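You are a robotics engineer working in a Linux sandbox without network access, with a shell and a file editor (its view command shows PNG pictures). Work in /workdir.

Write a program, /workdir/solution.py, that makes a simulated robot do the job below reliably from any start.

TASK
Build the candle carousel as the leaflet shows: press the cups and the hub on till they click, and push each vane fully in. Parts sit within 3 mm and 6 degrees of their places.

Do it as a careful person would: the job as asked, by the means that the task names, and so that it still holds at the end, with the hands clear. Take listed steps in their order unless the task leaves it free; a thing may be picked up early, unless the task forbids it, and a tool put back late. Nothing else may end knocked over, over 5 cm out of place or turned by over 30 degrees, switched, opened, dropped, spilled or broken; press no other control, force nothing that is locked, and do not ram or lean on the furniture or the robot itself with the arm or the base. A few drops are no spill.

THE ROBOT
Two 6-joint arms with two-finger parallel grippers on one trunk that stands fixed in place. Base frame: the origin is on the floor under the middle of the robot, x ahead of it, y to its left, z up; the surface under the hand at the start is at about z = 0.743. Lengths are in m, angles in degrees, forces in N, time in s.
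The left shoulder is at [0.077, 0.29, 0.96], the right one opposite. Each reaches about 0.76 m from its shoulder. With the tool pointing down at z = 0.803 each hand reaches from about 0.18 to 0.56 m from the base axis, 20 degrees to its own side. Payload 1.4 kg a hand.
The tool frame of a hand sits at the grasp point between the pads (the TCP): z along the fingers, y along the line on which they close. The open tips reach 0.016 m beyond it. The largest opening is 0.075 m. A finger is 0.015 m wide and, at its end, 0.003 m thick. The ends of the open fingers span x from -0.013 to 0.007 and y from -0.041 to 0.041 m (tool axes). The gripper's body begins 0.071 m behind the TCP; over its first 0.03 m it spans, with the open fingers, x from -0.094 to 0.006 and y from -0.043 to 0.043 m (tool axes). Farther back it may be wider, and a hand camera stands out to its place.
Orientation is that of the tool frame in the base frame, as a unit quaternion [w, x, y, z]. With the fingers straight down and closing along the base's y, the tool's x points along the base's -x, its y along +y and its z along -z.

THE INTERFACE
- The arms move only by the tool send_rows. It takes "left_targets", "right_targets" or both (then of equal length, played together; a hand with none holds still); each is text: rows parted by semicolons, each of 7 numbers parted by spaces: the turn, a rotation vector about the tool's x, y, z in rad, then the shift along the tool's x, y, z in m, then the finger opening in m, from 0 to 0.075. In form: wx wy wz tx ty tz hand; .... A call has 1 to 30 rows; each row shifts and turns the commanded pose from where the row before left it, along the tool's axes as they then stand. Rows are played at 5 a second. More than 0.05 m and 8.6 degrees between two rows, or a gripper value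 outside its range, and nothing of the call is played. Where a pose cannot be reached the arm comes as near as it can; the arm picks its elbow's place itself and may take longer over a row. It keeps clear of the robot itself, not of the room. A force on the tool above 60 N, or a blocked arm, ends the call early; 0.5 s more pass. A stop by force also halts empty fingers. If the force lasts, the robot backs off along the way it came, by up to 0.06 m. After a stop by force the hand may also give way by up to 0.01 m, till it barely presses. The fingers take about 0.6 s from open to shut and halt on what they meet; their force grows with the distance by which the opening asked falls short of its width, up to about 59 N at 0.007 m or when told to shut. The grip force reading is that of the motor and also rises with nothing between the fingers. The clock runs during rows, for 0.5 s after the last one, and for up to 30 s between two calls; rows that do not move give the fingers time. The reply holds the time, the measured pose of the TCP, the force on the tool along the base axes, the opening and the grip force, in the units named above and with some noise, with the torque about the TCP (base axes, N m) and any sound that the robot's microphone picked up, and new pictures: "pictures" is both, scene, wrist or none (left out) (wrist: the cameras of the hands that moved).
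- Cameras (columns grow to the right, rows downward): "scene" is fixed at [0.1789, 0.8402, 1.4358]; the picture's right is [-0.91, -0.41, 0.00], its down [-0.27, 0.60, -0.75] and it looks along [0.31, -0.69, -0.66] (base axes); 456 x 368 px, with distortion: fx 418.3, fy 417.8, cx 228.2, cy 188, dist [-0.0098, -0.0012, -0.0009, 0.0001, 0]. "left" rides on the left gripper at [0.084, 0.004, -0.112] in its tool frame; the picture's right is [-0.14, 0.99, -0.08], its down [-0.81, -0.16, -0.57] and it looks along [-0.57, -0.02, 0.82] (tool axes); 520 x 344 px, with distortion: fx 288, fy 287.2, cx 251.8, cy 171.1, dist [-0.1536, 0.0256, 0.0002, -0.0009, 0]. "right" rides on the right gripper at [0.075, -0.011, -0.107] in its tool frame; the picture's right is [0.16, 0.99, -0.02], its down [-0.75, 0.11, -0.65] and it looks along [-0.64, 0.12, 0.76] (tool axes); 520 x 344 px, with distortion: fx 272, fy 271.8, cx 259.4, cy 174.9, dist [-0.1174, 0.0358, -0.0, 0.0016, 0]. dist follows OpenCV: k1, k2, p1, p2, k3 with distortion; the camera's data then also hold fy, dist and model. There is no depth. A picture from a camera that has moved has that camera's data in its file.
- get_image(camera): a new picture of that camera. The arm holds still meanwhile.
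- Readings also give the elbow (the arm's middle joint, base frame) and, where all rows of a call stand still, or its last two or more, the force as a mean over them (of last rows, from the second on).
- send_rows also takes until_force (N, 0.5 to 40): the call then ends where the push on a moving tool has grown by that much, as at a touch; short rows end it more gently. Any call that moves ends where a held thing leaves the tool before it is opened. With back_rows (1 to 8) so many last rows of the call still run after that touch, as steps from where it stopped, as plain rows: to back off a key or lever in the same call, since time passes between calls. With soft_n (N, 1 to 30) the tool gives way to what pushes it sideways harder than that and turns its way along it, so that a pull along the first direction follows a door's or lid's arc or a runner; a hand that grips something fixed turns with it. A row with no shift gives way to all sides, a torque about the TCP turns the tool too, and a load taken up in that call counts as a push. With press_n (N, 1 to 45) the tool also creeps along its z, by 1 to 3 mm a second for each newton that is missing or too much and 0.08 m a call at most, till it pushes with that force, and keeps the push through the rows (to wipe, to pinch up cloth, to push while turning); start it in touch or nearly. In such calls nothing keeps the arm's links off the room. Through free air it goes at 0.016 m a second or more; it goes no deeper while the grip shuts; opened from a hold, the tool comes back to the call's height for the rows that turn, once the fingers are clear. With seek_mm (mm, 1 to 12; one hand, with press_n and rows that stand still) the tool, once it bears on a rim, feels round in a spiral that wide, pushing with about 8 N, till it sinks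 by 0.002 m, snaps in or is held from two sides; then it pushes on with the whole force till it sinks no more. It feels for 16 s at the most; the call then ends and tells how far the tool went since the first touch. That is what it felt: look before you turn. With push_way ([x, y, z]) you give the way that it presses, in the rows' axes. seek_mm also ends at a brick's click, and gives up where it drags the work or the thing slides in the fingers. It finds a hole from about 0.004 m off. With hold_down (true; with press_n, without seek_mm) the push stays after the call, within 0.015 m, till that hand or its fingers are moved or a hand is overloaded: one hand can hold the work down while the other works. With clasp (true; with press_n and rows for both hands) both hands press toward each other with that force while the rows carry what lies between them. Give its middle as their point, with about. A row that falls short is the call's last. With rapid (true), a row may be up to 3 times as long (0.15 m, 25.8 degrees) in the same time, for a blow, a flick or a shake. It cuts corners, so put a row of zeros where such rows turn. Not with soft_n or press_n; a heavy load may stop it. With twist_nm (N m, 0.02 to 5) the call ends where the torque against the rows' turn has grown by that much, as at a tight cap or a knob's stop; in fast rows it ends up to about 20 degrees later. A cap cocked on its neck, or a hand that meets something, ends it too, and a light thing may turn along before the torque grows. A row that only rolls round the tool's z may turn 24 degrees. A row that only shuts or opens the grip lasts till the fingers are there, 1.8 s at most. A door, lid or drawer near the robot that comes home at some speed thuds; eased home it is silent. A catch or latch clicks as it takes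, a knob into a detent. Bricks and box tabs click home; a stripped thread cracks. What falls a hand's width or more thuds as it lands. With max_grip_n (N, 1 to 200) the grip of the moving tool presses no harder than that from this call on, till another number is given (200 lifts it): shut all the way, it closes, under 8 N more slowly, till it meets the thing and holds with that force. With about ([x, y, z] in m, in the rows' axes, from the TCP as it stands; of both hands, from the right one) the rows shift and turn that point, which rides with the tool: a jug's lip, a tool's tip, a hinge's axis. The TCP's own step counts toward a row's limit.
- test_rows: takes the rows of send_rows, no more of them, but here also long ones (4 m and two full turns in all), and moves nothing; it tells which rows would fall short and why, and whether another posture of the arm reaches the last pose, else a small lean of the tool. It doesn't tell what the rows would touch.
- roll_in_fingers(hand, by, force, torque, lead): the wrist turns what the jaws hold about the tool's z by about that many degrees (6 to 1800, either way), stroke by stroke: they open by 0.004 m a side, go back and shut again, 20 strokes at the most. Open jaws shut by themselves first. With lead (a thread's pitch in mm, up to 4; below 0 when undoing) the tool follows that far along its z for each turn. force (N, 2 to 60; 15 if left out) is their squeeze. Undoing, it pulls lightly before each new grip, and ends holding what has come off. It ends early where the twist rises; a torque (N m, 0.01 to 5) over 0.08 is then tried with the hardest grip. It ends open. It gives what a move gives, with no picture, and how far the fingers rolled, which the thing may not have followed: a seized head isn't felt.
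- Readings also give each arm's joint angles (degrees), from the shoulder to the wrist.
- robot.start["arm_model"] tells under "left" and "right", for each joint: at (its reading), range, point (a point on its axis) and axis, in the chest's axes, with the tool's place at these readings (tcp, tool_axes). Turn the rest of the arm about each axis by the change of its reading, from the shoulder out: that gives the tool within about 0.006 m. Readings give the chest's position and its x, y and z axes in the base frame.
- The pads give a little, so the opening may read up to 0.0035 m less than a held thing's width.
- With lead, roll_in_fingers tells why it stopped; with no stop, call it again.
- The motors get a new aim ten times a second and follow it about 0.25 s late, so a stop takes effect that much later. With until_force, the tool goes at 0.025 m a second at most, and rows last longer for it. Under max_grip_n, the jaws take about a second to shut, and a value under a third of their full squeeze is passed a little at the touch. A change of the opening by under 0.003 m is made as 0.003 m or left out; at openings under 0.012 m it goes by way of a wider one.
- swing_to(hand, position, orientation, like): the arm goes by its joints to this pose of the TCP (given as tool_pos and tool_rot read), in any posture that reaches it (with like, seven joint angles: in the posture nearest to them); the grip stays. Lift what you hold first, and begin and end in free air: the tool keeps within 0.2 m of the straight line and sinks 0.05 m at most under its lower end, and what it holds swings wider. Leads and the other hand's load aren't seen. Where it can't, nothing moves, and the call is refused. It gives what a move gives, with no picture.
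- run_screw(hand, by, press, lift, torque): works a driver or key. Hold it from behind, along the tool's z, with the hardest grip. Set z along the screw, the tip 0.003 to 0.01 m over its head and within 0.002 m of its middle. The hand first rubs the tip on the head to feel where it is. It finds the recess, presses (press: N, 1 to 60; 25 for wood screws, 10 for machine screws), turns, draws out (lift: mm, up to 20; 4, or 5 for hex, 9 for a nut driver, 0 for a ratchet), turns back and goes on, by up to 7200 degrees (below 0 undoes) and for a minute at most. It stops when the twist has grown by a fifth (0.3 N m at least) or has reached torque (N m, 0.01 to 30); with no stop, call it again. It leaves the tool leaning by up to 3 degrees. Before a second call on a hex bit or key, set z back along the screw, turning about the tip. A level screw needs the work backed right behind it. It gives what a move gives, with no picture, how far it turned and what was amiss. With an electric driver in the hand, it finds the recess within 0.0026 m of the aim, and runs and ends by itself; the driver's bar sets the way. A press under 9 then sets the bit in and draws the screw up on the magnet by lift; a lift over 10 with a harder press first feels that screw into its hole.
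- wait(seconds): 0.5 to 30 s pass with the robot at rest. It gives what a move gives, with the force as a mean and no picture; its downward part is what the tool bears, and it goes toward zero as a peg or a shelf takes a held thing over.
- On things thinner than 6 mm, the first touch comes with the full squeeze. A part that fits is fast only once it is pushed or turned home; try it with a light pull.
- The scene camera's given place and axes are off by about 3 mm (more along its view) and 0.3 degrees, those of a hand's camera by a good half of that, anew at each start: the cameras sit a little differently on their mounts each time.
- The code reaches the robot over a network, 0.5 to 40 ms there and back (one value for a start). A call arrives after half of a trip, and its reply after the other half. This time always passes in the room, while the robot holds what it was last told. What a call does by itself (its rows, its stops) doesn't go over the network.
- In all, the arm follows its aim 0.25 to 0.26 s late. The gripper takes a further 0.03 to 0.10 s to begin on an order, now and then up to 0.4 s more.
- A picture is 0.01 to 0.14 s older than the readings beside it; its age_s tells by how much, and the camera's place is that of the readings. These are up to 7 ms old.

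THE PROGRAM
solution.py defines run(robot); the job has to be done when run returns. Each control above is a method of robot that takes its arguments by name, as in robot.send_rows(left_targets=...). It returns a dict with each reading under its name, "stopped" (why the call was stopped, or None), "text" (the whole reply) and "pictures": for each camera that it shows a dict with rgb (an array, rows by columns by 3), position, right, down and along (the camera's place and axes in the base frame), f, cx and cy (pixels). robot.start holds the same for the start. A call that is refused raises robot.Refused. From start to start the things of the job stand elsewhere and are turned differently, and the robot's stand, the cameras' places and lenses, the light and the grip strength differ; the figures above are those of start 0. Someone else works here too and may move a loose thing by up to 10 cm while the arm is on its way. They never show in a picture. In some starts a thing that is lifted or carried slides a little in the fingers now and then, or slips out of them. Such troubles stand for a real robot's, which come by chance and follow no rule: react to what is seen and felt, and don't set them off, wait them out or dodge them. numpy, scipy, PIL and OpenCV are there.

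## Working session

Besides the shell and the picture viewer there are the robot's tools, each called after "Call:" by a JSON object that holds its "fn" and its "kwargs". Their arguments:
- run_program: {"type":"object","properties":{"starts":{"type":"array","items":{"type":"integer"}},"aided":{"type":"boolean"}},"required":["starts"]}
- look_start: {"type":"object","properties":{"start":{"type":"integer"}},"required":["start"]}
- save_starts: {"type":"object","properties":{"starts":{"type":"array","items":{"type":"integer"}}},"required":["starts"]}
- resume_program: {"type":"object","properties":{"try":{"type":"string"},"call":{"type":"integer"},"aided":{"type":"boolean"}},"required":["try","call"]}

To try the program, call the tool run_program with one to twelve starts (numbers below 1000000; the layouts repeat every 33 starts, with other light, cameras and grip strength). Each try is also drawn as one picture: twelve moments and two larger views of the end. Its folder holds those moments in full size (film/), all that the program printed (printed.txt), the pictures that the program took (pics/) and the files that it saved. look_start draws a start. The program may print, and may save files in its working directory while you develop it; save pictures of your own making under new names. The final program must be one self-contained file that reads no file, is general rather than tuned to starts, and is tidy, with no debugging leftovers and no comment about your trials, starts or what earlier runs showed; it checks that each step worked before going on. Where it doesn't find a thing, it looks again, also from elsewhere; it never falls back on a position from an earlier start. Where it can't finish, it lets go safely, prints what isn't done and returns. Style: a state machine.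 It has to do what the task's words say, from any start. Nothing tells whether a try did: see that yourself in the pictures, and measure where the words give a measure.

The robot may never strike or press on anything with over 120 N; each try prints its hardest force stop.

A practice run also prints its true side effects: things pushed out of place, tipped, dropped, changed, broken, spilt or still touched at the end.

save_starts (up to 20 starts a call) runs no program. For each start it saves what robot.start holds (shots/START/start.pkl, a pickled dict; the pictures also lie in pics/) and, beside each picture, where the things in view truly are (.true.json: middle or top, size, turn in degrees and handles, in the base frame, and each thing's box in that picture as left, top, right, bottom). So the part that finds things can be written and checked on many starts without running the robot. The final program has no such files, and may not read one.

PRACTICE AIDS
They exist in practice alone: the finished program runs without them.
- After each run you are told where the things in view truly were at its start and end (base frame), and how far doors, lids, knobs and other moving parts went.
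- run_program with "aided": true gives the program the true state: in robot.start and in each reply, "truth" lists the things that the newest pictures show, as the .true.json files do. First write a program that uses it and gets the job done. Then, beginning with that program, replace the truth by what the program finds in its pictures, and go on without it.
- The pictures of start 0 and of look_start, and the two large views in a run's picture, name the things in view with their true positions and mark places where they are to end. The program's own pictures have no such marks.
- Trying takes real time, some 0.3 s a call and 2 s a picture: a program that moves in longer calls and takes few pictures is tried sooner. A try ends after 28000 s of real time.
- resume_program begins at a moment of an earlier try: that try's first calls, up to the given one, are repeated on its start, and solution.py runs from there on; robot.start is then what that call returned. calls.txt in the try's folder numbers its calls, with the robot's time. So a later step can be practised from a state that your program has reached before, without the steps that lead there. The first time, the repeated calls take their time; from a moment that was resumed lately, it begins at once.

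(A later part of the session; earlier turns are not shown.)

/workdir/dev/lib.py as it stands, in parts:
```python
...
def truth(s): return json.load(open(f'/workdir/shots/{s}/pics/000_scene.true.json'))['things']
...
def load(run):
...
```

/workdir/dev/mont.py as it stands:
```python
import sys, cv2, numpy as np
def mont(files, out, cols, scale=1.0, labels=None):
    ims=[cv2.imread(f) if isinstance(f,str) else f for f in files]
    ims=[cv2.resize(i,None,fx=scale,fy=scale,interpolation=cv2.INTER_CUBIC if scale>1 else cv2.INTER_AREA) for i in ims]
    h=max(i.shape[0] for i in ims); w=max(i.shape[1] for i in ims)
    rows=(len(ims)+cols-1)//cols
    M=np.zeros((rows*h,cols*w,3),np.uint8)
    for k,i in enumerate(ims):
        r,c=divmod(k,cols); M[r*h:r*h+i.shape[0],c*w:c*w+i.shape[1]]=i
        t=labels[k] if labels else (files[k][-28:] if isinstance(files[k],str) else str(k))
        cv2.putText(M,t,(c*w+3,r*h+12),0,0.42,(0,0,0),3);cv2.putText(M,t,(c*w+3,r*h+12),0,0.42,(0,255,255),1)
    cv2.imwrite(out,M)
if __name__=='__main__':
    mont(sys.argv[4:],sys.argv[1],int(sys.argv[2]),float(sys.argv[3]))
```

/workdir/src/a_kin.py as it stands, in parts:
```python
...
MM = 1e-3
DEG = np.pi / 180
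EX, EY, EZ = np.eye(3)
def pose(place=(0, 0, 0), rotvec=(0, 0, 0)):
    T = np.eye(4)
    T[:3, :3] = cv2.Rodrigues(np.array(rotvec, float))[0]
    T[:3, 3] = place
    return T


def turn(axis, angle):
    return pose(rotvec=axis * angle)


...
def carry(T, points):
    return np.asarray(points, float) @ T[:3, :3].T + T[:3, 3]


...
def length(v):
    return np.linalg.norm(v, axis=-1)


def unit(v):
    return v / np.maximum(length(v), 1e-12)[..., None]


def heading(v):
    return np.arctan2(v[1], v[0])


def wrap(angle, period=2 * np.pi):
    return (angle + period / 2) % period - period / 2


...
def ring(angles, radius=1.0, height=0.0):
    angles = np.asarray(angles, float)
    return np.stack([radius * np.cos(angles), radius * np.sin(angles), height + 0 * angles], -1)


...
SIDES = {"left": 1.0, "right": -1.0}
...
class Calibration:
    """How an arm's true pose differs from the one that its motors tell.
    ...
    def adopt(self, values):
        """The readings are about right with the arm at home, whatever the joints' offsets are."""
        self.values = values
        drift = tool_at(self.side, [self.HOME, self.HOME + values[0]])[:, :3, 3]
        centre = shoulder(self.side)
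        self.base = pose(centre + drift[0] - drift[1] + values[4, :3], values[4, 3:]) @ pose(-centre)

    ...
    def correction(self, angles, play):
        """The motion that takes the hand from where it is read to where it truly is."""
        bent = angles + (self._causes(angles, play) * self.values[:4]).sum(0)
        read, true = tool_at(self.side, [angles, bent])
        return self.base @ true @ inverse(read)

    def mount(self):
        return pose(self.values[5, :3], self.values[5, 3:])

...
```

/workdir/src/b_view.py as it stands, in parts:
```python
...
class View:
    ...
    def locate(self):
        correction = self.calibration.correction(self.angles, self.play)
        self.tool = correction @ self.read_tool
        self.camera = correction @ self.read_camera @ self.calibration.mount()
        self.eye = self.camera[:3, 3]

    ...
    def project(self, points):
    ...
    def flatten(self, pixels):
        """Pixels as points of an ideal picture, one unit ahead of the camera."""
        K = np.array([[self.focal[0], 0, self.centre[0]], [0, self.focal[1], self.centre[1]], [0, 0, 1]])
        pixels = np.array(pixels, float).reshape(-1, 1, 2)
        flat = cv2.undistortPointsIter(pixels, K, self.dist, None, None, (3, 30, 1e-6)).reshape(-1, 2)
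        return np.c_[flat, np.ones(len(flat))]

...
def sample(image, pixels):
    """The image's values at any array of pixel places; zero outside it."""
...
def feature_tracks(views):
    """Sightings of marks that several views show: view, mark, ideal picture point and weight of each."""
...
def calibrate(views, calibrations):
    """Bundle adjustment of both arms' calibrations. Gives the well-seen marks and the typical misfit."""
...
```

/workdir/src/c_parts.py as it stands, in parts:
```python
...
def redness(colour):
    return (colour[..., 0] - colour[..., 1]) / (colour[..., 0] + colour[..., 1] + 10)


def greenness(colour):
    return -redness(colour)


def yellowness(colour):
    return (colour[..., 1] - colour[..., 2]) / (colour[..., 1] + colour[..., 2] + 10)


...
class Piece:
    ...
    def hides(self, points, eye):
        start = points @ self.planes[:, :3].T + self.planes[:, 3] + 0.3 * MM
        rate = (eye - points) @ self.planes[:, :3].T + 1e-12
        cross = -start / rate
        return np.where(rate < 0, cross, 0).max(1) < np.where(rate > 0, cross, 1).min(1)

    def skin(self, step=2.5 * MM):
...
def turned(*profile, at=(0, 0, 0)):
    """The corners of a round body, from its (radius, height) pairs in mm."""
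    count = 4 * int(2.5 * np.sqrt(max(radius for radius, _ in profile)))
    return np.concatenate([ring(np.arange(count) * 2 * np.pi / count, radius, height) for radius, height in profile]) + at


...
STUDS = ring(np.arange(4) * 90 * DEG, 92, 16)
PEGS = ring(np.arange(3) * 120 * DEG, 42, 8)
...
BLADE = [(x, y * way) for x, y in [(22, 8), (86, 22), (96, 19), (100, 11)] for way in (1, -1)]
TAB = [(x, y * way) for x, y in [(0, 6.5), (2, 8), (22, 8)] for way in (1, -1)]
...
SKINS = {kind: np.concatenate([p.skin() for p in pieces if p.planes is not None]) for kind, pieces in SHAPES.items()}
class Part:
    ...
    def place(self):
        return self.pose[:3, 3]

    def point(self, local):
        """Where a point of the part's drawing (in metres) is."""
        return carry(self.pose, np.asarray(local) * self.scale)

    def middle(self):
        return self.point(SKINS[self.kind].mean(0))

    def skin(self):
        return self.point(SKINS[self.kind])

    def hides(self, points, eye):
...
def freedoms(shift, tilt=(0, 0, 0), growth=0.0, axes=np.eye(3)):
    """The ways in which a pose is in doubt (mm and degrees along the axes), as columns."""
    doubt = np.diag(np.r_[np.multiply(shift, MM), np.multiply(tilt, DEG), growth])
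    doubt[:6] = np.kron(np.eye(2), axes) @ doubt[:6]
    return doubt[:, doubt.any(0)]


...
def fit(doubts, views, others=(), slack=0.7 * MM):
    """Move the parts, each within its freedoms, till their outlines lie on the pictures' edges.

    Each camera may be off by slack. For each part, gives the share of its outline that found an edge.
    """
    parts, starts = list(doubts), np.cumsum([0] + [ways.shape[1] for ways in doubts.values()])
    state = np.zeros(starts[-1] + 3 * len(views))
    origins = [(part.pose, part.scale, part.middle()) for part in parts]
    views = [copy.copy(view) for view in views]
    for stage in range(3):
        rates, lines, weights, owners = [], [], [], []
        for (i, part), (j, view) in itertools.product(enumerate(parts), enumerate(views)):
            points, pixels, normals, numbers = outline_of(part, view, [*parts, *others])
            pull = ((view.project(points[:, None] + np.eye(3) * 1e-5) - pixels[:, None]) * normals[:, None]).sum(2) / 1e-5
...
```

Call:
{"fn": "run_program", "kwargs": {"starts": [0,1,2,3,5,6,8,9]}}

```text
start 0: the program ran to its end; ended at 116 s after 82 calls; force stops 0; side effects: none; picture: runs/012_start0/film.png
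truly, at the start (base frame, m): carousel foot middle [0.483, 0.079, 0.778], turned -70.0 degrees; carousel spindle middle [0.631, -0.128, 0.84], turned -159.0 degrees; little fir middle [0.321, 0.012, 0.772], turned 152.0 degrees; little fir middle [0.368, -0.139, 0.772], turned -95.0 degrees; little fir middle [0.44, -0.233, 0.772], turned -125.0 degrees; red candle middle [0.299, 0.369, 0.775], turned 165.0 degrees; red candle middle [0.667, 0.072, 0.775], turned 104.0 degrees; red candle middle [0.298, 0.474, 0.775], turned -37.0 degrees; red candle middle [0.322, -0.092, 0.775], turned 118.0 degrees; fan vane middle [0.433, 0.466, 0.758], turned -91.0 degrees; fan vane middle [0.499, 0.465, 0.758], turned -91.0 degrees; fan vane middle [0.565, 0.464, 0.758], turned -91.0 degrees; fan vane middle [0.43, 0.332, 0.758], turned -91.0 degrees; fan vane middle [0.497, 0.331, 0.758], turned -91.0 degrees; fan vane middle [0.563, 0.33, 0.758], turned -91.0 degrees; candle cup middle [0.3, 0.134, 0.756], turned 66.0 degrees
truly, at the end (base frame, m): carousel foot middle [0.483, 0.079, 0.778], turned -70.0 degrees; carousel spindle middle [0.631, -0.128, 0.84], turned -159.0 degrees; little fir middle [0.321, 0.012, 0.772], turned 152.0 degrees; little fir middle [0.368, -0.139, 0.772], turned -95.0 degrees; little fir middle [0.44, -0.233, 0.772], turned -125.0 degrees; red candle middle [0.299, 0.369, 0.775], turned 165.0 degrees; red candle middle [0.667, 0.072, 0.775], turned 104.0 degrees; red candle middle [0.298, 0.474, 0.775], turned -37.0 degrees; red candle middle [0.322, -0.092, 0.775], turned 118.0 degrees; fan vane middle [0.433, 0.466, 0.758], turned -91.0 degrees; fan vane middle [0.499, 0.465, 0.758], turned -91.0 degrees; fan vane middle [0.565,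 0.464, 0.758], turned -91.0 degrees; fan vane middle [0.43, 0.332, 0.758], turned -91.0 degrees; fan vane middle [0.497, 0.331, 0.758], turned -91.0 degrees; fan vane middle [0.563, 0.33, 0.758], turned -91.0 degrees; candle cup middle [0.3, 0.134, 0.756], turned 66.0 degrees

start 1: the program ran to its end; ended at 117 s after 82 calls; force stops 0; side effects: none; picture: runs/012_start1/film.png
truly, at the start (base frame, m): carousel foot middle [0.564, 0.049, 0.779], turned -103.0 degrees; carousel spindle middle [0.617, -0.272, 0.845], turned 107.0 degrees; little fir middle [0.466, -0.252, 0.773], turned 120.0 degrees; little fir middle [0.379, 0.331, 0.773], turned -119.0 degrees; little fir middle [0.352, -0.117, 0.773], turned -17.0 degrees; red candle middle [0.345, 0.141, 0.776], turned -171.0 degrees; red candle middle [0.314, 0.33, 0.776], turned 81.0 degrees; red candle middle [0.375, -0.174, 0.776], turned -74.0 degrees; red candle middle [0.439, -0.363, 0.776], turned -116.0 degrees; fan vane middle [0.49, 0.389, 0.758], turned -87.0 degrees; fan vane middle [0.557, 0.393, 0.758], turned -87.0 degrees; fan vane middle [0.625, 0.396, 0.758], turned -87.0 degrees; fan vane middle [0.496, 0.266, 0.758], turned -87.0 degrees; fan vane middle [0.563, 0.269, 0.758], turned -87.0 degrees; fan vane middle [0.631, 0.272, 0.758], turned -87.0 degrees; candle cup middle [0.37, -0.072, 0.756], turned -109.0 degrees
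truly, at the end (base frame, m): carousel foot middle [0.564, 0.049, 0.779], turned -103.0 degrees; carousel spindle middle [0.617, -0.272, 0.845], turned 107.0 degrees; little fir middle [0.466, -0.252, 0.773], turned 120.0 degrees; little fir middle [0.379, 0.331, 0.773], turned -119.0 degrees; little fir middle [0.352, -0.117, 0.773], turned -17.0 degrees; red candle middle [0.345, 0.141, 0.776], turned -171.0 degrees; red candle middle [0.314, 0.33, 0.776], turned 81.0 degrees; red candle middle [0.375, -0.174, 0.776], turned -74.0 degrees; red candle middle [0.439, -0.363, 0.776], turned -116.0 degrees; fan vane middle [0.49, 0.389, 0.758], turned -87.0 degrees; fan vane middle [0.557, 0.393, 0.758], turned -87.0 degrees; fan vane middle [0.625, 0.396, 0.758], turned -87.0 degrees; fan vane middle [0.496, 0.266, 0.758], turned -87.0 degrees; fan vane middle [0.563, 0.269, 0.758], turned -87.0 degrees; fan vane middle [0.631, 0.272, 0.758], turned -87.0 degrees; candle cup middle [0.37, -0.072, 0.756], turned -109.0 degrees

start 2: the program ran to its end; ended at 119 s after 83 calls; force stops 0; side effects: none; picture: runs/012_start2/film.png
truly, at the start (base frame, m): carousel foot middle [0.541, -0.006, 0.77], turned -59.0 degrees; carousel spindle middle [0.702, -0.21, 0.834], turned -30.0 degrees; little fir middle [0.348, -0.013, 0.764], turned -100.0 degrees; little fir middle [0.335, 0.467, 0.764], turned -26.0 degrees; little fir middle [0.407, -0.216, 0.764], turned 100.0 degrees; red candle middle [0.503, -0.345, 0.767], turned -61.0 degrees; red candle middle [0.307, 0.418, 0.767], turned -96.0 degrees; red candle middle [0.495, -0.181, 0.767], turned 128.0 degrees; red candle middle [0.324, -0.057, 0.767], turned -178.0 degrees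; fan vane middle [0.456, 0.336, 0.75], turned -74.0 degrees; fan vane middle [0.518, 0.353, 0.75], turned -74.0 degrees; fan vane middle [0.58, 0.371, 0.75], turned -74.0 degrees; fan vane middle [0.489, 0.218, 0.75], turned -74.0 degrees; fan vane middle [0.551, 0.236, 0.75], turned -74.0 degrees; fan vane middle [0.613, 0.253, 0.75], turned -74.0 degrees; candle cup middle [0.584, -0.278, 0.747], turned 54.0 degrees
truly, at the end (base frame, m): carousel foot middle [0.541, -0.006, 0.77], turned -59.0 degrees; carousel spindle middle [0.702, -0.21, 0.834], turned -30.0 degrees; little fir middle [0.348, -0.013, 0.764], turned -100.0 degrees; little fir middle [0.335, 0.467, 0.764], turned -26.0 degrees; little fir middle [0.407, -0.216, 0.764], turned 100.0 degrees; red candle middle [0.503, -0.345, 0.767], turned -61.0 degrees; red candle middle [0.307, 0.418, 0.767], turned -96.0 degrees; red candle middle [0.495, -0.181, 0.767], turned 128.0 degrees; red candle middle [0.324, -0.057, 0.767], turned -178.0 degrees; fan vane middle [0.456, 0.336, 0.75], turned -74.0 degrees; fan vane middle [0.489, 0.218, 0.75], turned -74.0 degrees; fan vane middle [0.551, 0.236, 0.75], turned -74.0 degrees; fan vane middle [0.613, 0.253, 0.75], turned -74.0 degrees; candle cup middle [0.441, -0.302, 0.747], turned 102.0 degrees; candle cup middle [0.584, -0.278, 0.747], turned 54.0 degrees; candle cup middle [0.533, -0.272, 0.747], turned -47.0 degrees

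start 3: the program ran to its end; ended at 118 s after 83 calls; force stops 0; side effects: none; picture: runs/012_start3/film.png
truly, at the start (base frame, m): carousel foot middle [0.467, -0.024, 0.785], turned -101.0 degrees; carousel spindle middle [0.48, -0.278, 0.854], turned -10.0 degrees; little fir middle [0.305, -0.05, 0.779], turned 60.0 degrees; little fir middle [0.424, 0.41, 0.779], turned 21.0 degrees; little fir middle [0.628, -0.111, 0.779], turned 84.0 degrees; red candle middle [0.365, 0.368, 0.782], turned -97.0 degrees; red candle middle [0.284, -0.151, 0.782], turned 40.0 degrees; red candle middle [0.343, -0.364, 0.782], turned -18.0 degrees; red candle middle [0.273, 0.055, 0.782], turned -17.0 degrees; fan vane middle [0.475, 0.307, 0.762], turned -90.0 degrees; fan vane middle [0.54, 0.306, 0.762], turned -90.0 degrees; fan vane middle [0.606, 0.306, 0.762], turned -90.0 degrees; fan vane middle [0.474, 0.173, 0.762], turned -90.0 degrees; fan vane middle [0.539, 0.173, 0.762], turned -90.0 degrees; fan vane middle [0.605, 0.172, 0.762], turned -90.0 degrees; candle cup middle [0.338, -0.427, 0.761], turned 179.0 degrees
truly, at the end (base frame, m): carousel foot middle [0.467, -0.024, 0.785], turned -101.0 degrees; carousel spindle middle [0.48, -0.278, 0.854], turned -10.0 degrees; little fir middle [0.305, -0.05, 0.779], turned 60.0 degrees; little fir middle [0.424, 0.41, 0.779], turned 21.0 degrees; little fir middle [0.628, -0.111, 0.779], turned 84.0 degrees; red candle middle [0.365, 0.368, 0.782], turned -97.0 degrees; red candle middle [0.284, -0.151, 0.782], turned 40.0 degrees; red candle middle [0.343, -0.364, 0.782], turned -18.0 degrees; red candle middle [0.273, 0.055, 0.782], turned -17.0 degrees; fan vane middle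 [0.475, 0.307, 0.762], turned -90.0 degrees; fan vane middle [0.54, 0.306, 0.762], turned -90.0 degrees; fan vane middle [0.606, 0.306, 0.762], turned -90.0 degrees; fan vane middle [0.474, 0.173, 0.762], turned -90.0 degrees; fan vane middle [0.539, 0.173, 0.762], turned -90.0 degrees; fan vane middle [0.605, 0.172, 0.762], turned -90.0 degrees; candle cup middle [0.338, -0.427, 0.761], turned 179.0 degrees

start 5: the program ran to its end; ended at 119 s after 83 calls; force stops 0; side effects: none; picture: runs/012_start5/film.png
truly, at the start (base frame, m): carousel foot middle [0.666, 0.022, 0.774], turned 25.0 degrees; carousel spindle middle [0.661, -0.25, 0.835], turned -92.0 degrees; little fir middle [0.421, -0.122, 0.768], turned 179.0 degrees; little fir middle [0.596, 0.214, 0.768], turned -48.0 degrees; little fir middle [0.458, -0.05, 0.768], turned -172.0 degrees; red candle middle [0.36, 0.4, 0.771], turned 131.0 degrees; red candle middle [0.466, 0.593, 0.771], turned -156.0 degrees; red candle middle [0.364, 0.486, 0.771], turned 127.0 degrees; red candle middle [0.5, -0.296, 0.771], turned 120.0 degrees; fan vane middle [0.588, 0.471, 0.756], turned -103.0 degrees; fan vane middle [0.648, 0.457, 0.756], turned -103.0 degrees; fan vane middle [0.707, 0.443, 0.756], turned -103.0 degrees; fan vane middle [0.558, 0.343, 0.756], turned -103.0 degrees; fan vane middle [0.617, 0.329, 0.756], turned -103.0 degrees; fan vane middle [0.677, 0.315, 0.756], turned -103.0 degrees; candle cup middle [0.39, 0.145, 0.753], turned -165.0 degrees
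truly, at the end (base frame, m): carousel foot middle [0.666, 0.022, 0.774], turned 25.0 degrees; carousel spindle middle [0.661, -0.25, 0.835], turned -92.0 degrees; little fir middle [0.421, -0.122, 0.768], turned 179.0 degrees; little fir middle [0.596, 0.214, 0.768], turned -48.0 degrees; little fir middle [0.458, -0.05, 0.768], turned -172.0 degrees; red candle middle [0.36, 0.4, 0.771], turned 131.0 degrees; red candle middle [0.466, 0.593, 0.771], turned -156.0 degrees; red candle middle [0.364, 0.486, 0.771], turned 127.0 degrees; red candle middle [0.5, -0.296, 0.771], turned 120.0 degrees; fan vane middle [0.588, 0.471, 0.756], turned -103.0 degrees; fan vane middle [0.648, 0.457, 0.756], turned -103.0 degrees; fan vane middle [0.707, 0.443, 0.756], turned -103.0 degrees; fan vane middle [0.558, 0.343, 0.756], turned -103.0 degrees; fan vane middle [0.617, 0.329, 0.756], turned -103.0 degrees; fan vane middle [0.677, 0.315, 0.756], turned -103.0 degrees; candle cup middle [0.39, 0.145, 0.753], turned -165.0 degrees

start 6: the program ran to its end; ended at 121 s after 83 calls; force stops 0; side effects: none; picture: runs/012_start6/film.png
truly, at the start (base frame, m): carousel foot middle [0.574, -0.13, 0.777], turned -102.0 degrees; carousel spindle middle [0.715, -0.39, 0.844], turned 179.0 degrees; little fir middle [0.362, 0.156, 0.771], turned -105.0 degrees; little fir middle [0.372, -0.408, 0.771], turned -55.0 degrees; little fir middle [0.387, 0.343, 0.771], turned 80.0 degrees; red candle middle [0.529, -0.334, 0.774], turned -158.0 degrees; red candle middle [0.377, 0.206, 0.774], turned -50.0 degrees; red candle middle [0.504, -0.414, 0.774], turned 113.0 degrees; red candle middle [0.349, -0.522, 0.774], turned 63.0 degrees; fan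 vane middle [0.571, 0.263, 0.756], turned -104.0 degrees; fan vane middle [0.634, 0.247, 0.756], turned -104.0 degrees; fan vane middle [0.696, 0.231, 0.756], turned -104.0 degrees; fan vane middle [0.54, 0.144, 0.756], turned -104.0 degrees; fan vane middle [0.603, 0.128, 0.756], turned -104.0 degrees; fan vane middle [0.665, 0.112, 0.756], turned -104.0 degrees; candle cup middle [0.391, -0.042, 0.754], turned -62.0 degrees
truly, at the end (base frame, m): carousel foot middle [0.574, -0.13, 0.777], turned -102.0 degrees; carousel spindle middle [0.715, -0.39, 0.844], turned 179.0 degrees; little fir middle [0.362, 0.156, 0.771], turned -105.0 degrees; little fir middle [0.372, -0.408, 0.771], turned -55.0 degrees; little fir middle [0.387, 0.343, 0.771], turned 80.0 degrees; red candle middle [0.529, -0.334, 0.774], turned -158.0 degrees; red candle middle [0.377, 0.206, 0.774], turned -50.0 degrees; red candle middle [0.504, -0.414, 0.774], turned 113.0 degrees; red candle middle [0.349, -0.522, 0.774], turned 63.0 degrees; fan vane middle [0.571, 0.263, 0.756], turned -104.0 degrees; fan vane middle [0.634, 0.247, 0.756], turned -104.0 degrees; fan vane middle [0.696, 0.231, 0.756], turned -104.0 degrees; fan vane middle [0.54, 0.144, 0.756], turned -104.0 degrees; fan vane middle [0.603, 0.128, 0.756], turned -104.0 degrees; fan vane middle [0.665, 0.112, 0.756], turned -104.0 degrees; candle cup middle [0.391, -0.042, 0.754], turned -62.0 degrees

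start 8: the program ran to its end; ended at 119 s after 83 calls; force stops 0; side effects: none; picture: runs/012_start8/film.png
truly, at the start (base frame, m): carousel foot middle [0.44, 0.045, 0.767], turned -102.0 degrees; carousel spindle middle [0.508, -0.205, 0.831], turned 67.0 degrees; little fir middle [0.304, 0.381, 0.761], turned 173.0 degrees; little fir middle [0.276, 0.265, 0.761], turned 129.0 degrees; little fir middle [0.331, -0.24, 0.761], turned -172.0 degrees; red candle middle [0.266, 0.078, 0.764], turned -101.0 degrees; red candle middle [0.626, -0.057, 0.764], turned -79.0 degrees; red candle middle [0.217, 0.409, 0.764], turned 3.0 degrees; red candle middle [0.383, -0.416, 0.764], turned -175.0 degrees; fan vane middle [0.4, 0.44, 0.747], turned -79.0 degrees; fan vane middle [0.464, 0.452, 0.747], turned -79.0 degrees; fan vane middle [0.527, 0.465, 0.747], turned -79.0 degrees; fan vane middle [0.428, 0.302, 0.747], turned -79.0 degrees; fan vane middle [0.491, 0.315, 0.747], turned -79.0 degrees; fan vane middle [0.554, 0.327, 0.747], turned -79.0 degrees; candle cup middle [0.581, 0.058, 0.745], turned -135.0 degrees
truly, at the end (base frame, m): carousel foot middle [0.44, 0.045, 0.767], turned -102.0 degrees; carousel spindle middle [0.508, -0.205, 0.831], turned 67.0 degrees; little fir middle [0.304, 0.381, 0.761], turned 173.0 degrees; little fir middle [0.276, 0.265, 0.761], turned 129.0 degrees; little fir middle [0.331, -0.24, 0.761], turned -172.0 degrees; red candle middle [0.266, 0.078, 0.764], turned -101.0 degrees; red candle middle [0.626, -0.057, 0.764], turned -79.0 degrees; red candle middle [0.217, 0.409, 0.764], turned 3.0 degrees; red candle middle [0.383, -0.416, 0.764], turned -175.0 degrees; fan vane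 middle [0.4, 0.44, 0.747], turned -79.0 degrees; fan vane middle [0.464, 0.452, 0.747], turned -79.0 degrees; fan vane middle [0.527, 0.465, 0.747], turned -79.0 degrees; fan vane middle [0.428, 0.302, 0.747], turned -79.0 degrees; fan vane middle [0.491, 0.315, 0.747], turned -79.0 degrees; fan vane middle [0.554, 0.327, 0.747], turned -79.0 degrees; candle cup middle [0.581, 0.058, 0.745], turned -135.0 degrees

start 9: the program ran to its end; ended at 116 s after 82 calls; force stops 0; side effects: none; picture: runs/012_start9/film.png
truly, at the start (base frame, m): carousel foot middle [0.432, -0.005, 0.779], turned -84.0 degrees; carousel spindle middle [0.53, -0.249, 0.842], turned 175.0 degrees; little fir middle [0.287, -0.253, 0.774], turned 8.0 degrees; little fir middle [0.362, 0.246, 0.774], turned 151.0 degrees; little fir middle [0.218, -0.363, 0.774], turned -58.0 degrees; red candle middle [0.257, 0.315, 0.777], turned 89.0 degrees; red candle middle [0.246, -0.06, 0.777], turned 171.0 degrees; red candle middle [0.49, -0.365, 0.777], turned 16.0 degrees; red candle middle [0.41, -0.45, 0.777], turned -53.0 degrees; fan vane middle [0.446, 0.296, 0.761], turned -90.0 degrees; fan vane middle [0.509, 0.295, 0.761], turned -90.0 degrees; fan vane middle [0.572, 0.295, 0.761], turned -90.0 degrees; fan vane middle [0.445, 0.174, 0.761], turned -90.0 degrees; fan vane middle [0.508, 0.174, 0.761], turned -90.0 degrees; fan vane middle [0.571, 0.173, 0.761], turned -90.0 degrees; candle cup middle [0.408, -0.261, 0.758], turned -119.0 degrees
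truly, at the end (base frame, m): carousel foot middle [0.432, -0.005, 0.779], turned -84.0 degrees; carousel spindle middle [0.53, -0.249, 0.842], turned 175.0 degrees; little fir middle [0.287, -0.253, 0.774], turned 8.0 degrees; little fir middle [0.362, 0.246, 0.774], turned 151.0 degrees; little fir middle [0.218, -0.363, 0.774], turned -58.0 degrees; red candle middle [0.257, 0.315, 0.777], turned 89.0 degrees; red candle middle [0.246, -0.06, 0.777], turned 171.0 degrees; red candle middle [0.49, -0.365, 0.777], turned 16.0 degrees; red candle middle [0.41, -0.45, 0.777], turned -53.0 degrees; fan vane middle [0.446, 0.296, 0.761], turned -90.0 degrees; fan vane middle [0.572, 0.295, 0.761], turned -90.0 degrees; fan vane middle [0.445, 0.174, 0.761], turned -90.0 degrees; fan vane middle [0.508, 0.174, 0.761], turned -90.0 degrees; fan vane middle [0.571, 0.173, 0.761], turned -90.0 degrees; candle cup middle [0.408, -0.261, 0.758], turned -119.0 degrees; candle cup middle [0.29, -0.172, 0.758], turned 105.0 degrees
```

```bash
cd /workdir && cat > src/f_find.py <<'EOF'


# ---------------------------------------------------------------------------
# Finding parts: pictures are laid onto levels above the table, where only
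# the colours and edges that truly lie at that height agree between them.
# ---------------------------------------------------------------------------

CELL = 2 * MM
RAIL_HEIGHT = 14 * MM


class Overview:
    def __init__(self, views, low=(0.14, -0.66), high=(0.86, 0.74)):
        self.views, self.low = views, np.array(low)
        self.coarse = np.ceil((np.array(high) - low) / (4 * CELL)).astype(int)
        self.levels = {}

    def level(self, height):
        """Edges (their direction doubled, as complex numbers), redness and greenness at a height."""
        if height not in self.levels:
            cells = (np.moveaxis(np.indices(self.coarse), 0, -1) * 4 + 1.5) * CELL + self.low
            points = np.dstack([cells, np.full(self.coarse, height)])
            sums, total = 0, 0.3
            for view in self.views:
                near = np.minimum(0.4 / length(points - view.eye), 1) ** 3 * unit(view.eye - points)[..., 2]
                sight = cv2.resize(np.dstack([view.project(points), near]).astype(np.float32), None, fx=4, fy=4)
                colour = sample(view.colour, sight[..., :2])
                weight = sight[..., 2] * (sample(view.free, sight[..., :2]) > 7)
                down, across = np.gradient(colour, axis=(0, 1))
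                edges = ((down + 1j * across) ** 2).sum(2)
                sums = sums + weight * np.array([edges / (abs(edges) + 60), np.clip(redness(colour) / 0.15 - 2.2, 0, 1),
                                                 np.clip(greenness(colour) / 0.1 - 0.5, 0, 1)])
                total = total + weight
            self.levels[height] = sums / total
        edges, red, green = self.levels[height]
        return edges, red.real, green.real

    def outline_votes(self, corners, height, blur=0.6):
        """How well a flat outline lies on edges, for each place of its origin."""
        half = int(length(corners).max() / CELL + 3 * blur) + 2
        kernel = np.zeros((2 * half + 1,) * 2, complex)
        for a, b in zip(corners, np.roll(corners, -1, 0)):
            cells = np.round(half - np.linspace(a, b, 100)[:, :2] / CELL).astype(int)
            np.add.at(kernel, tuple(cells.T), -np.exp(-2j * heading(b - a)) * length(b - a))
        kernel = ndimage.gaussian_filter(kernel / abs(kernel).sum(), blur)
        return signal.fftconvolve(self.level(height)[0], kernel, "same").real

    def guesses(self, kind, floor, scale):
        """Poses in which a part of this kind may stand at this height, the likeliest first."""
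        def circle(radius, height, blur=0.6):
            return self.outline_votes(turned((radius, 0)) * MM * scale, floor + height * MM * scale, blur)

        def colour(channel, *heights):
            votes = [ndimage.gaussian_filter(self.level(floor + height * MM * scale)[channel], 2.5) for height in heights]
            return np.min(votes, 0)

        yaws = None
        if kind == "vane":
            outline = np.array([(x, y, 0) for x, y in (TAB + BLADE)[::2] + (TAB + BLADE)[::-2]]) * MM * scale
            turns = np.arange(0, 360, 5) * DEG
            votes = np.array([self.outline_votes(carry(turn(EZ, a), outline), floor + 4 * MM, 0.9) for a in turns], np.float32)
            votes, yaws, floor = votes.max(0), turns[votes.argmax(0)], floor + 2 * MM
        else:
            votes = {"foot": lambda: np.max([circle(radius, 12, 1.5) for radius in range(102, 124, 3)], 0),
                     "cup": lambda: (circle(18, 12) + circle(10, 28)) / 2,
                     "spindle": lambda: circle(60, 8),
                     "candle": lambda: colour(1, 12, 28, 42),
                     "fir": lambda: colour(2, 28, 42),
                     "hub": lambda: colour(1, 42) - 0.5 * colour(1, 8)}[kind]()
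        peaks = np.argwhere((votes == ndimage.maximum_filter(votes, 15)) & (votes > 0.08))
        return [pose([*(self.low + peak * CELL), floor], EZ * (0 if yaws is None else yaws[tuple(peak)]))
                for peak in peaks[np.argsort(-votes[tuple(peaks.T)])]]


def find_turn(part, views, others=()):
    """Turn the foot, spindle or hub about its axis so that its studs, pegs or faces lie as the pictures show."""
    if part.kind == "hub":
        tries = [Part("hub", part.pose @ turn(EZ, a * DEG), part.scale) for a in (0, 15, 30, -15)]
        scores = [fit({hub: freedoms((2, 2, 1), (0, 0, 5))}, views, others)[0] for hub in tries]
        part.pose = tries[np.argmax(scores)].pose
    elif part.kind in ("foot", "spindle"):
        pins = (STUDS if part.kind == "foot" else PEGS) + (0, 0, 4)
        turns = np.arange(-180 / len(pins), 180 / len(pins)) * DEG
        points = part.point([carry(turn(EZ, a), pins * MM) for a in turns]).reshape(-1, 3)
        votes = np.zeros(len(turns))
        for view in views:
            pixels = view.project(points)
            seen = sample(view.free, pixels) > 5
            for other in others:
                seen &= ~other.hides(points, view.eye)
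            brass = np.where(seen, yellowness(sample(view.colour, pixels)), 1.0).reshape(len(turns), -1).T.ravel()
            brass = ndimage.white_tophat(brass, 15 if part.kind == "foot" else 25, mode="wrap")
            votes += (np.minimum(brass, 0.2).reshape(len(pins), -1).T * seen.reshape(len(turns), -1)).sum(1)
        part.pose = part.pose @ turn(EZ, turns[ndimage.gaussian_filter1d(votes, 1.5, mode="wrap").argmax()])


def nearest_views(views, place, count=7):
    seeing = [view for view in views if sample(view.free, view.project(place + ring([0, 2, 4], 0.01))).max() > 8]
    return sorted(seeing, key=lambda view: length(view.eye - place))[:count]


def overlap(part, others):
    tree = cKDTree(part.skin()[::5, :2])
    return any((tree.query(other.skin()[::9, :2], distance_upper_bound=3 * MM)[0] < 1).mean() > 0.3
               or (cKDTree(other.skin()[::3, :2]).query(part.middle()[:2])[0] < 4 * MM) for other in others)


def find_standing(kind, count, overview, floor, scale, known):
    """Up to count parts of a kind that stand at this height, apart from the known things."""
    found = []
    doubt = freedoms((6, 6, 7), growth=0.04) if scale is None else freedoms((2, 2, 1.5), (0, 0, 2 * (kind == "vane")))
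    guesses = (Part(kind, at, scale or 1.0) for at in overview.guesses(kind, floor, scale or 1.0))
    for part in itertools.islice((part for part in guesses if not overlap(part, known)), count + 4):
        views = nearest_views(overview.views, part.middle())
        if kind != "hub":
            fit({part: doubt}, views, known)
        find_turn(part, views, known)
        found.append((fit({part: freedoms((1, 1, 1), (0, 0, 2), 0.01 * (scale is None))}, views, known)[0], part))
    chosen = []
    for score, part in sorted(found, key=lambda pair: -pair[0]):
        part.score = score
        if score > 0.45 and len(chosen) < count and not overlap(part, chosen):
            chosen.append(part)
    find_standing.found = found
    return chosen
EOF
python3 - <<'EOF'
s=open('/workdir/src/c_parts.py').read()
s=s.replace('''    parts, starts = list(doubts)''','''    if not views:
        return [0.0] * len(doubts)
    parts, starts = list(doubts)''')
open('/workdir/src/c_parts.py','w').write(s)
EOF
cat > dev/d1.py <<'EOF'
from lib import *
import os
N={'foot':'foot','spindle':'spindle','fir':'fir','candle':'red candle','vane':'vane','cup':'cup'}
for run in sys.argv[1:]:
    s=int(run.split('start')[1]); V,D=load(run); V=[V[i] for i in range(26)]; t=time.time()
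    for c in D['calibrations'].values(): c.adopt(c.USUAL)
    for v in V: v.locate()
    marks,e=calibrate(V,list(D['calibrations'].values())); t1=time.time()
    print(run,'misfit %.2f'%e,len(marks),*[c.values[0]/DEG for c in D['calibrations'].values()])
    O=Overview(V); parts=find_standing('foot',1,O,0.743,None,[]); foot=parts[0]; T=truth(s%33)
    print('  foot %.2f k %.3f true %.3f'%(foot.score,foot.scale,T[0]['size'][0]/.224),['%.2f'%x for x,_ in find_standing.found])
    for kind,n in (('spindle',1),('candle',4),('fir',3),('hub',1),('vane',6),('cup',4)):
        parts+=find_standing(kind,n,O,foot.place[2]+RAIL_HEIGHT*(kind=='vane'),foot.scale,parts); print('  ',kind,' '.join('%.2f'%x for x,_ in find_standing.found),end=';')
    E=[]
    for t_ in T:
        c=[(p.point((.05,0,-.002)) if p.kind=='vane' else p.place)-[*t_['centre'][:2],t_['foot_top_z'][0]] for p in parts if N.get(p.kind,'#') in t_['name']]
        E.append(min(c,key=length)*1000 if c else [99]*3)
    E=np.array(E); print('\n   err mean',E.mean(0),'max dev',abs(E-E.mean(0)).max(0),'yaw foot %.1f spindle %.1f'%(wrap(heading(foot.pose[:,0])/DEG-T[0]['yaw']-45,90),wrap(heading(parts[1].pose[:,0])/DEG-T[1]['yaw']-30,120)),len(parts),'%.1fs %.1fs'%(t1-t,time.time()-t1))
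    pickle.dump(dict(parts=[(p.kind,p.pose,p.scale) for p in parts],marks=marks,cals={k:c.values for k,c in D['calibrations'].items()}),open(f'/workdir/tmp/scene{s}.pkl','wb'))
EOF
cd dev && python3 d1.py 012_start{0,1,2,3,5,6,8,9}
```

```text
012_start0 misfit 0.72 275 [ 0.07  0.27 -0.3  -0.33  0.03 -4.44] [-0.1   0.48  0.   -2.62  0.19  1.67]
  foot 0.75 k 0.941 true 0.951 ['0.75', '0.14', '0.16', '0.22', '0.14']
   spindle 0.85 0.22 0.24 0.23 0.21;   candle 0.89 0.92 0.89 0.92 0.37 0.37;   fir 0.12 0.19 0.65 0.66 0.67 0.13 0.19;   hub 0.82;   vane 0.96 0.96 0.97 0.95 0.96 0.96 0.31 0.25 0.14 0.28;   cup 0.66 0.66 0.70 0.67 0.46 0.53 0.37 0.53;
   err mean [-6.8   0.6  -3.66] max dev [6.9  1.63 5.85] yaw foot -0.2 spindle -0.3 20 3.4s 11.6s
012_start1 misfit 0.82 373 [ 0.12  0.9   0.08 -2.03 -0.4  -1.25] [-0.18  0.83  1.03 -5.26  0.76 -4.66]
  foot 0.71 k 0.999 true 1.004 ['0.71', '0.23', '0.15', '0.19', '0.10']
   spindle 0.84 0.22 0.26 0.22 0.22;   candle 0.91 0.90 0.86 0.90 0.18;   fir 0.68 0.64 0.67 0.18 0.16 0.17;   hub 0.79;   vane 0.96 0.97 0.97 0.97 0.97 0.97 0.44 0.39 0.32 0.33;   cup 0.62 0.66 0.67 0.59 0.34 0.41 0.43 0.37;
   err mean [-5.84  1.43 -6.05] max dev [5.36 2.58 2.78] yaw foot 0.1 spindle -0.6 20 3.5s 11.4s
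012_start2 misfit 0.71 281 [ 0.01  0.46  0.15  2.83 -0.89  0.34] [ 0.    0.36  0.12  0.16 -0.04 -3.15]
  foot 0.77 k 0.962 true 0.978 ['0.77', '0.18', '0.16', '0.11', '0.15']
   spindle 0.84 0.24 0.25 0.24 0.24;   candle 0.96 0.96 0.93 0.93 0.29;   fir 0.68 0.66 0.66 0.27 0.21 0.23 0.28;   hub 0.87;   vane 0.96 0.97 0.96 0.96 0.97 0.97 0.41 0.42 0.39 0.41;   cup 0.74 0.73 0.72 0.71 0.50 0.37 0.53 0.54;
   err mean [-6.01  1.15 -3.11] max dev [6.05 0.94 3.95] yaw foot -0.0 spindle -0.3 20 3.2s 11.5s
012_start3 misfit 0.82 282 [-0.07  0.14  0.25 -1.8   1.39 -1.73] [-0.24  0.2   0.73 -6.21  0.28 -2.38]
  foot 0.71 k 1.053 true 1.049 ['0.71', '0.13', '0.21', '0.16', '0.22']
   spindle 0.79 0.25 0.26 0.25 0.26;   candle 0.93 0.93 0.32 0.82 0.90;   fir 0.69 0.63 0.64 0.29 0.28 0.13 0.15;   hub 0.88;   vane 0.97 0.98 0.98 0.97 0.97 0.97 0.39 0.42 0.39 0.45;   cup 0.63 0.63 0.61 0.70 0.47 0.42 0.53 0.46;
   err mean [-4.15  0.15 -3.64] max dev [6.97 3.47 4.56] yaw foot 0.8 spindle 0.4 20 3.3s 12.3s
012_start5 misfit 0.82 176 [-0.2   0.54 -0.17  1.75  0.62  2.69] [ 0.37  0.61  0.49  1.16 -0.72 -2.06]
  foot 0.79 k 0.920 true 0.938 ['0.79', '0.07', '0.09', '0.13', '0.17']
   spindle 0.86 0.29 0.28 0.24 0.25;   candle 0.93 0.95 0.96 0.95 0.19;   fir 0.68 0.70 0.70 0.12 0.19 0.17;   hub 0.83;   vane 0.95 0.97 0.96 0.96 0.97 0.96 0.29 0.37 0.35 0.40;   cup 0.73 0.72 0.70 0.66 0.41 0.43 0.49 0.58;
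   err mean [-6.16  0.19 -5.5 ] max dev [6.21 2.1  3.45] yaw foot -0.4 spindle -0.1 20 4.0s 11.0s
012_start6 misfit 0.79 270 [-0.05  0.03  0.11  0.52  0.05  1.17] [-0.01  1.11  0.89  2.5  -1.9  -4.72]
  foot 0.75 k 1.004 true 1.013 ['0.75', '0.13', '0.11', '0.18', '0.16']
   spindle 0.86 0.23 0.25 0.25 0.22;   candle 0.93 0.95 0.91 0.91 0.38;   fir 0.66 0.67 0.67 0.27 0.24 0.22 0.19;   hub 0.84 0.26;   vane 0.97 0.97 0.97 0.97 0.98 0.97 0.37 0.33 0.37 0.34;   cup 0.68 0.72 0.73 0.72 0.41 0.43 0.50 0.34;
   err mean [-6.06  0.84 -3.8 ] max dev [7.59 3.21 3.75] yaw foot -0.1 spindle -0.3 20 4.0s 12.1s
012_start8 misfit 0.86 321 [-0.08  0.65  0.07 -2.04  0.69  2.76] [ 0.13  1.02  0.8  -0.92  0.92  3.03]
  foot 0.73 k 0.983 true 0.982 ['0.73', '0.12', '0.19', '0.13', '0.13']
   spindle 0.86 0.21 0.22 0.19 0.24;   candle 0.93 0.90 0.88 0.84 0.32 0.33;   fir 0.64 0.64 0.62 0.09 0.17 0.18 0.30;   hub 0.73;   vane 0.98 0.98 0.97 0.98 0.97 0.98 0.26 0.29 0.27 0.28;   cup 0.70 0.68 0.67 0.54 0.54 0.45 0.37 0.39;
   err mean [-5.68  0.23 -3.94] max dev [5.32 3.92 7.07] yaw foot -0.2 spindle -0.0 20 3.5s 12.1s
012_start9 misfit 0.82 250 [ 0.26  0.73  0.41 -0.67 -2.28  3.67] [ 0.    0.78  0.11  0.52 -0.69 -2.36]
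  foot 0.78 k 0.954 true 0.951 ['0.78', '0.17', '0.18', '0.15', '0.16']
   spindle 0.85 0.26 0.26 0.27 0.30;   candle 0.94 0.93 0.90 0.93 0.47;   fir 0.68 0.66 0.61 0.31 0.25 0.23 0.19;   hub 0.88;   vane 0.98 0.98 0.97 0.98 0.97 0.97 0.48 0.45 0.47 0.44;   cup 0.82 0.73 0.74 0.71 0.47 0.53 0.59 0.44;
   err mean [-5.74  0.41 -4.04] max dev [5.03 2.73 3.97] yaw foot 0.0 spindle 0.5 20 3.5s 11.4s
```

```bash
cd /workdir && cat > dev/c1.py <<'EOF'
# anchors: pixel of each true part centre in each view; SIFT tracks; saved for model study
from lib import *
N={'foot':'foot','spindle':'spindle','fir':'fir','candle':'red candle','vane':'vane','cup':'cup'}
out={}
for s in (0,1,2,3,5,6,8,9):
    V,D=load(f'012_start{s}'); S=pickle.load(open(f'/workdir/tmp/scene{s}.pkl','rb'))
    for k,c in D['calibrations'].items(): c.adopt(S['cals'][k])
    V=[V[i] for i in range(26)]; parts=[Part(*p) for p in S['parts']]; A=[]
    for n,t in enumerate(truth(s)):
        mid=lambda p: p.point((.05,0,0)) if p.kind=='vane' else p.point((0,0,{'foot':.014,'spindle':.008}.get(p.kind,SKINS[p.kind][:,2].max()/2)))
        X=np.array(t['centre']); p=min([p for p in parts if N.get(p.kind,'#') in t['name']],key=lambda p:length(mid(p)-X))
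        if p.kind in('foot','spindle'): X[2]=t['foot_top_z'][0]+mid(p)[2]-p.place[2]
        for i,v in enumerate(V):
            if (sample(v.free,v.project(p.skin()[::20]))>5).mean()<0.9: continue
            q=Part(p.kind,p.pose,p.scale)
            if fit({q:freedoms((3,3,2),axes=v.camera[:3,:3])},[v],[o for o in parts if o is not p],0)[0]>0.45: A.append((i,n,v.flatten(v.project(mid(q)))[0],X))
    out[s]=dict(views=[(v.side,v.angles,v.play,v.read_camera,v.read_tool) for v in V],tracks=feature_tracks(V),anchors=A,cals=S['cals']); print(s,len(A))
pickle.dump(out,open('../tmp/study.pkl','wb'))
EOF
cat > dev/c2.py <<'EOF'
from lib import *
from scipy.optimize import least_squares
D=pickle.load(open('../tmp/study.pkl','rb')); R=[]
for s,d in D.items():
    for side in SIDES:
        c=Calibration(side); A=[a for a in d['anchors'] if d['views'][a[0]][0]==side]
        idx=np.array([a[0] for a in A]); F=np.array([a[2] for a in A]); X=np.array([a[3] for a in A])
        def f(x):
            c.adopt(c.USUAL+x.reshape(6,6)*c.SPREAD*2)
            C=np.array([c.correction(v[1],v[2])@v[3]@c.mount() if v[0]==side else np.eye(4) for v in d['views']])[idx]
            l=np.einsum('nji,nj->ni',C[:,:3,:3],X-C[:,:3,3]); return np.r_[((l[:,:2]-F[:,:2]*l[:,2:])/0.0005).ravel(),x]
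        r=least_squares(f,np.zeros(36),loss='soft_l1',f_scale=2); R.append(c.values)
        print(s,side[0],'%.2f'%(r.fun[:-36].std()*.5),c.values[0]/DEG,c.values[1,1:]/DEG,c.values[4,:3]/MM,c.values[4,3:]/DEG,c.values[5,:3]/MM)
R=np.array(R); U=np.full((6,6),DEG); U[4:,:3]=MM
np.set_printoptions(precision=3); print(R.mean(0)/U); print(R.std(0)/U)
EOF
cd dev && python3 c1.py && python3 c2.py
```

```text
0 136
1 157
2 148
3 145
5 158
6 163
8 146
9 156
0 l 0.46 [-0.14  0.49 -0.36 -0.36  0.06 -4.49] [0.05 0.04 0.31 0.14 0.41] [ 2.03 -0.19 -5.17] [-0.01 -1.18 -0.02] [ 1.49  1.84 -1.33]
0 r 0.50 [-0.14  0.25 -0.33 -2.04  0.18  1.73] [0.04 0.03 0.17 0.28 0.41] [ 1.51 -0.01 -5.32] [ 0.18 -1.07 -0.02] [ 1.25 -0.67  0.2 ]
1 l 0.68 [ 0.2   0.75 -0.32 -1.52 -0.43 -1.14] [0.   0.08 0.   0.62 0.4 ] [ 1.41 -1.24 -4.78] [ 0.25 -1.28  0.01] [ 1.35  0.31 -2.36]
1 r 0.87 [-0.19 -0.19  1.19 -5.42  0.69 -4.6 ] [ 0.06  0.11  0.25 -0.04  0.42] [ 3.15 -0.79 -0.93] [-0.12 -0.61 -0.04] [ 0.26 -2.56  0.24]
2 l 0.50 [-0.11  0.16  0.3   2.66 -0.86  0.13] [0.06 0.07 0.32 0.29 0.4 ] [ 2.34 -0.35 -4.02] [-0.1  -1.23 -0.02] [ 0.19  1.35 -0.26]
2 r 0.66 [-0.01  0.3   0.31 -0.21 -0.05 -3.19] [ 0.03  0.1   0.26 -0.32  0.39] [ 1.83 -1.15 -4.17] [ 0.03 -0.89 -0.02] [ 0.61  1.35 -1.1 ]
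3 l 0.56 [-0.42 -0.29  0.42 -1.72  1.39 -1.73] [0.03 0.07 0.26 0.53 0.41] [ 2.24  0.7  -1.6 ] [ 0.06 -0.84 -0.05] [ 3.2  -1.06 -1.32]
3 r 0.88 [-0.49 -1.14  0.44 -5.54  0.28 -2.06] [0.03 0.08 0.11 0.91 0.4 ] [ 4.15  2.33 -0.46] [-0.34 -0.03 -0.03] [-0.55 -0.7  -4.73]
5 l 0.62 [-0.05  0.5  -0.09  1.71  0.63  2.58] [0.04 0.03 0.19 0.24 0.41] [ 1.62  0.75 -4.97] [-0.09 -1.07  0.  ] [ 2.29  2.24 -3.08]
5 r 0.70 [ 0.26  0.88 -0.04  1.53 -0.78 -2.3 ] [0.03 0.07 0.43 0.78 0.4 ] [ 2.89 -0.29 -3.09] [ 0.06 -1.22  0.03] [-2.09 -1.27 -1.55]
6 l 0.48 [0.04 0.19 0.06 0.47 0.08 1.17] [0.04 0.06 0.28 0.39 0.41] [ 1.75 -0.64 -1.23] [ 0.25 -0.83 -0.  ] [0.73 0.82 2.46]
6 r 0.98 [ 0.2   0.3   0.44  2.62 -1.88 -4.49] [0.04 0.15 0.33 0.27 0.38] [ 4.65 -2.94 -3.32] [ 0.13 -1.33 -0.01] [1.76 0.79 2.17]
8 l 0.72 [-0.14  0.26 -0.06 -1.81  0.68  2.68] [0.05 0.07 0.14 0.3  0.41] [ 2.02  0.51 -5.15] [ 0.28 -1.17 -0.01] [0.72 1.76 3.48]
8 r 1.04 [-0.17  0.13 -0.26  0.86  0.9   2.97] [0.02 0.04 0.08 0.13 0.4 ] [ 1.13  1.82 -3.81] [-0.1 -0.8  0. ] [-1.49 -1.85 -0.4 ]
9 l 0.62 [ 0.49  0.81 -0.07 -0.18 -2.33  3.68] [-0.01  0.1   0.    0.51  0.41] [ 2.6  -0.91 -6.64] [ 0.13 -1.29  0.05] [-0.38  1.66 -2.81]
9 r 0.80 [ 0.05  0.16  0.54  0.04 -0.68 -2.45] [ 0.05  0.07  0.46 -0.06  0.41] [ 2.9  -0.56 -3.67] [-0.03 -0.91 -0.  ] [-0.59  0.25  0.65]
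[[-0.038  0.223  0.136 -0.557 -0.135 -0.719]
 [ 0.     0.035  0.074  0.223  0.312  0.403]
 [ 0.     0.     0.     0.285  0.071  0.078]
 [ 0.134  0.024  0.016 -0.004  0.027  0.038]
 [ 2.39  -0.185 -3.646  0.036 -0.984 -0.007]
 [ 0.547  0.266 -0.608 -0.163  0.082  0.058]]
[[0.24  0.47  0.403 2.348 0.964 2.781]
 [0.    0.018 0.029 0.131 0.306 0.01 ]
 [0.    0.    0.    0.078 0.074 0.141]
 [0.045 0.034 0.014 0.031 0.041 0.057]
 [0.943 1.209 1.728 0.16  0.321 0.024]
 [1.33  1.411 2.094 0.153 0.112 0.1  ]]
```

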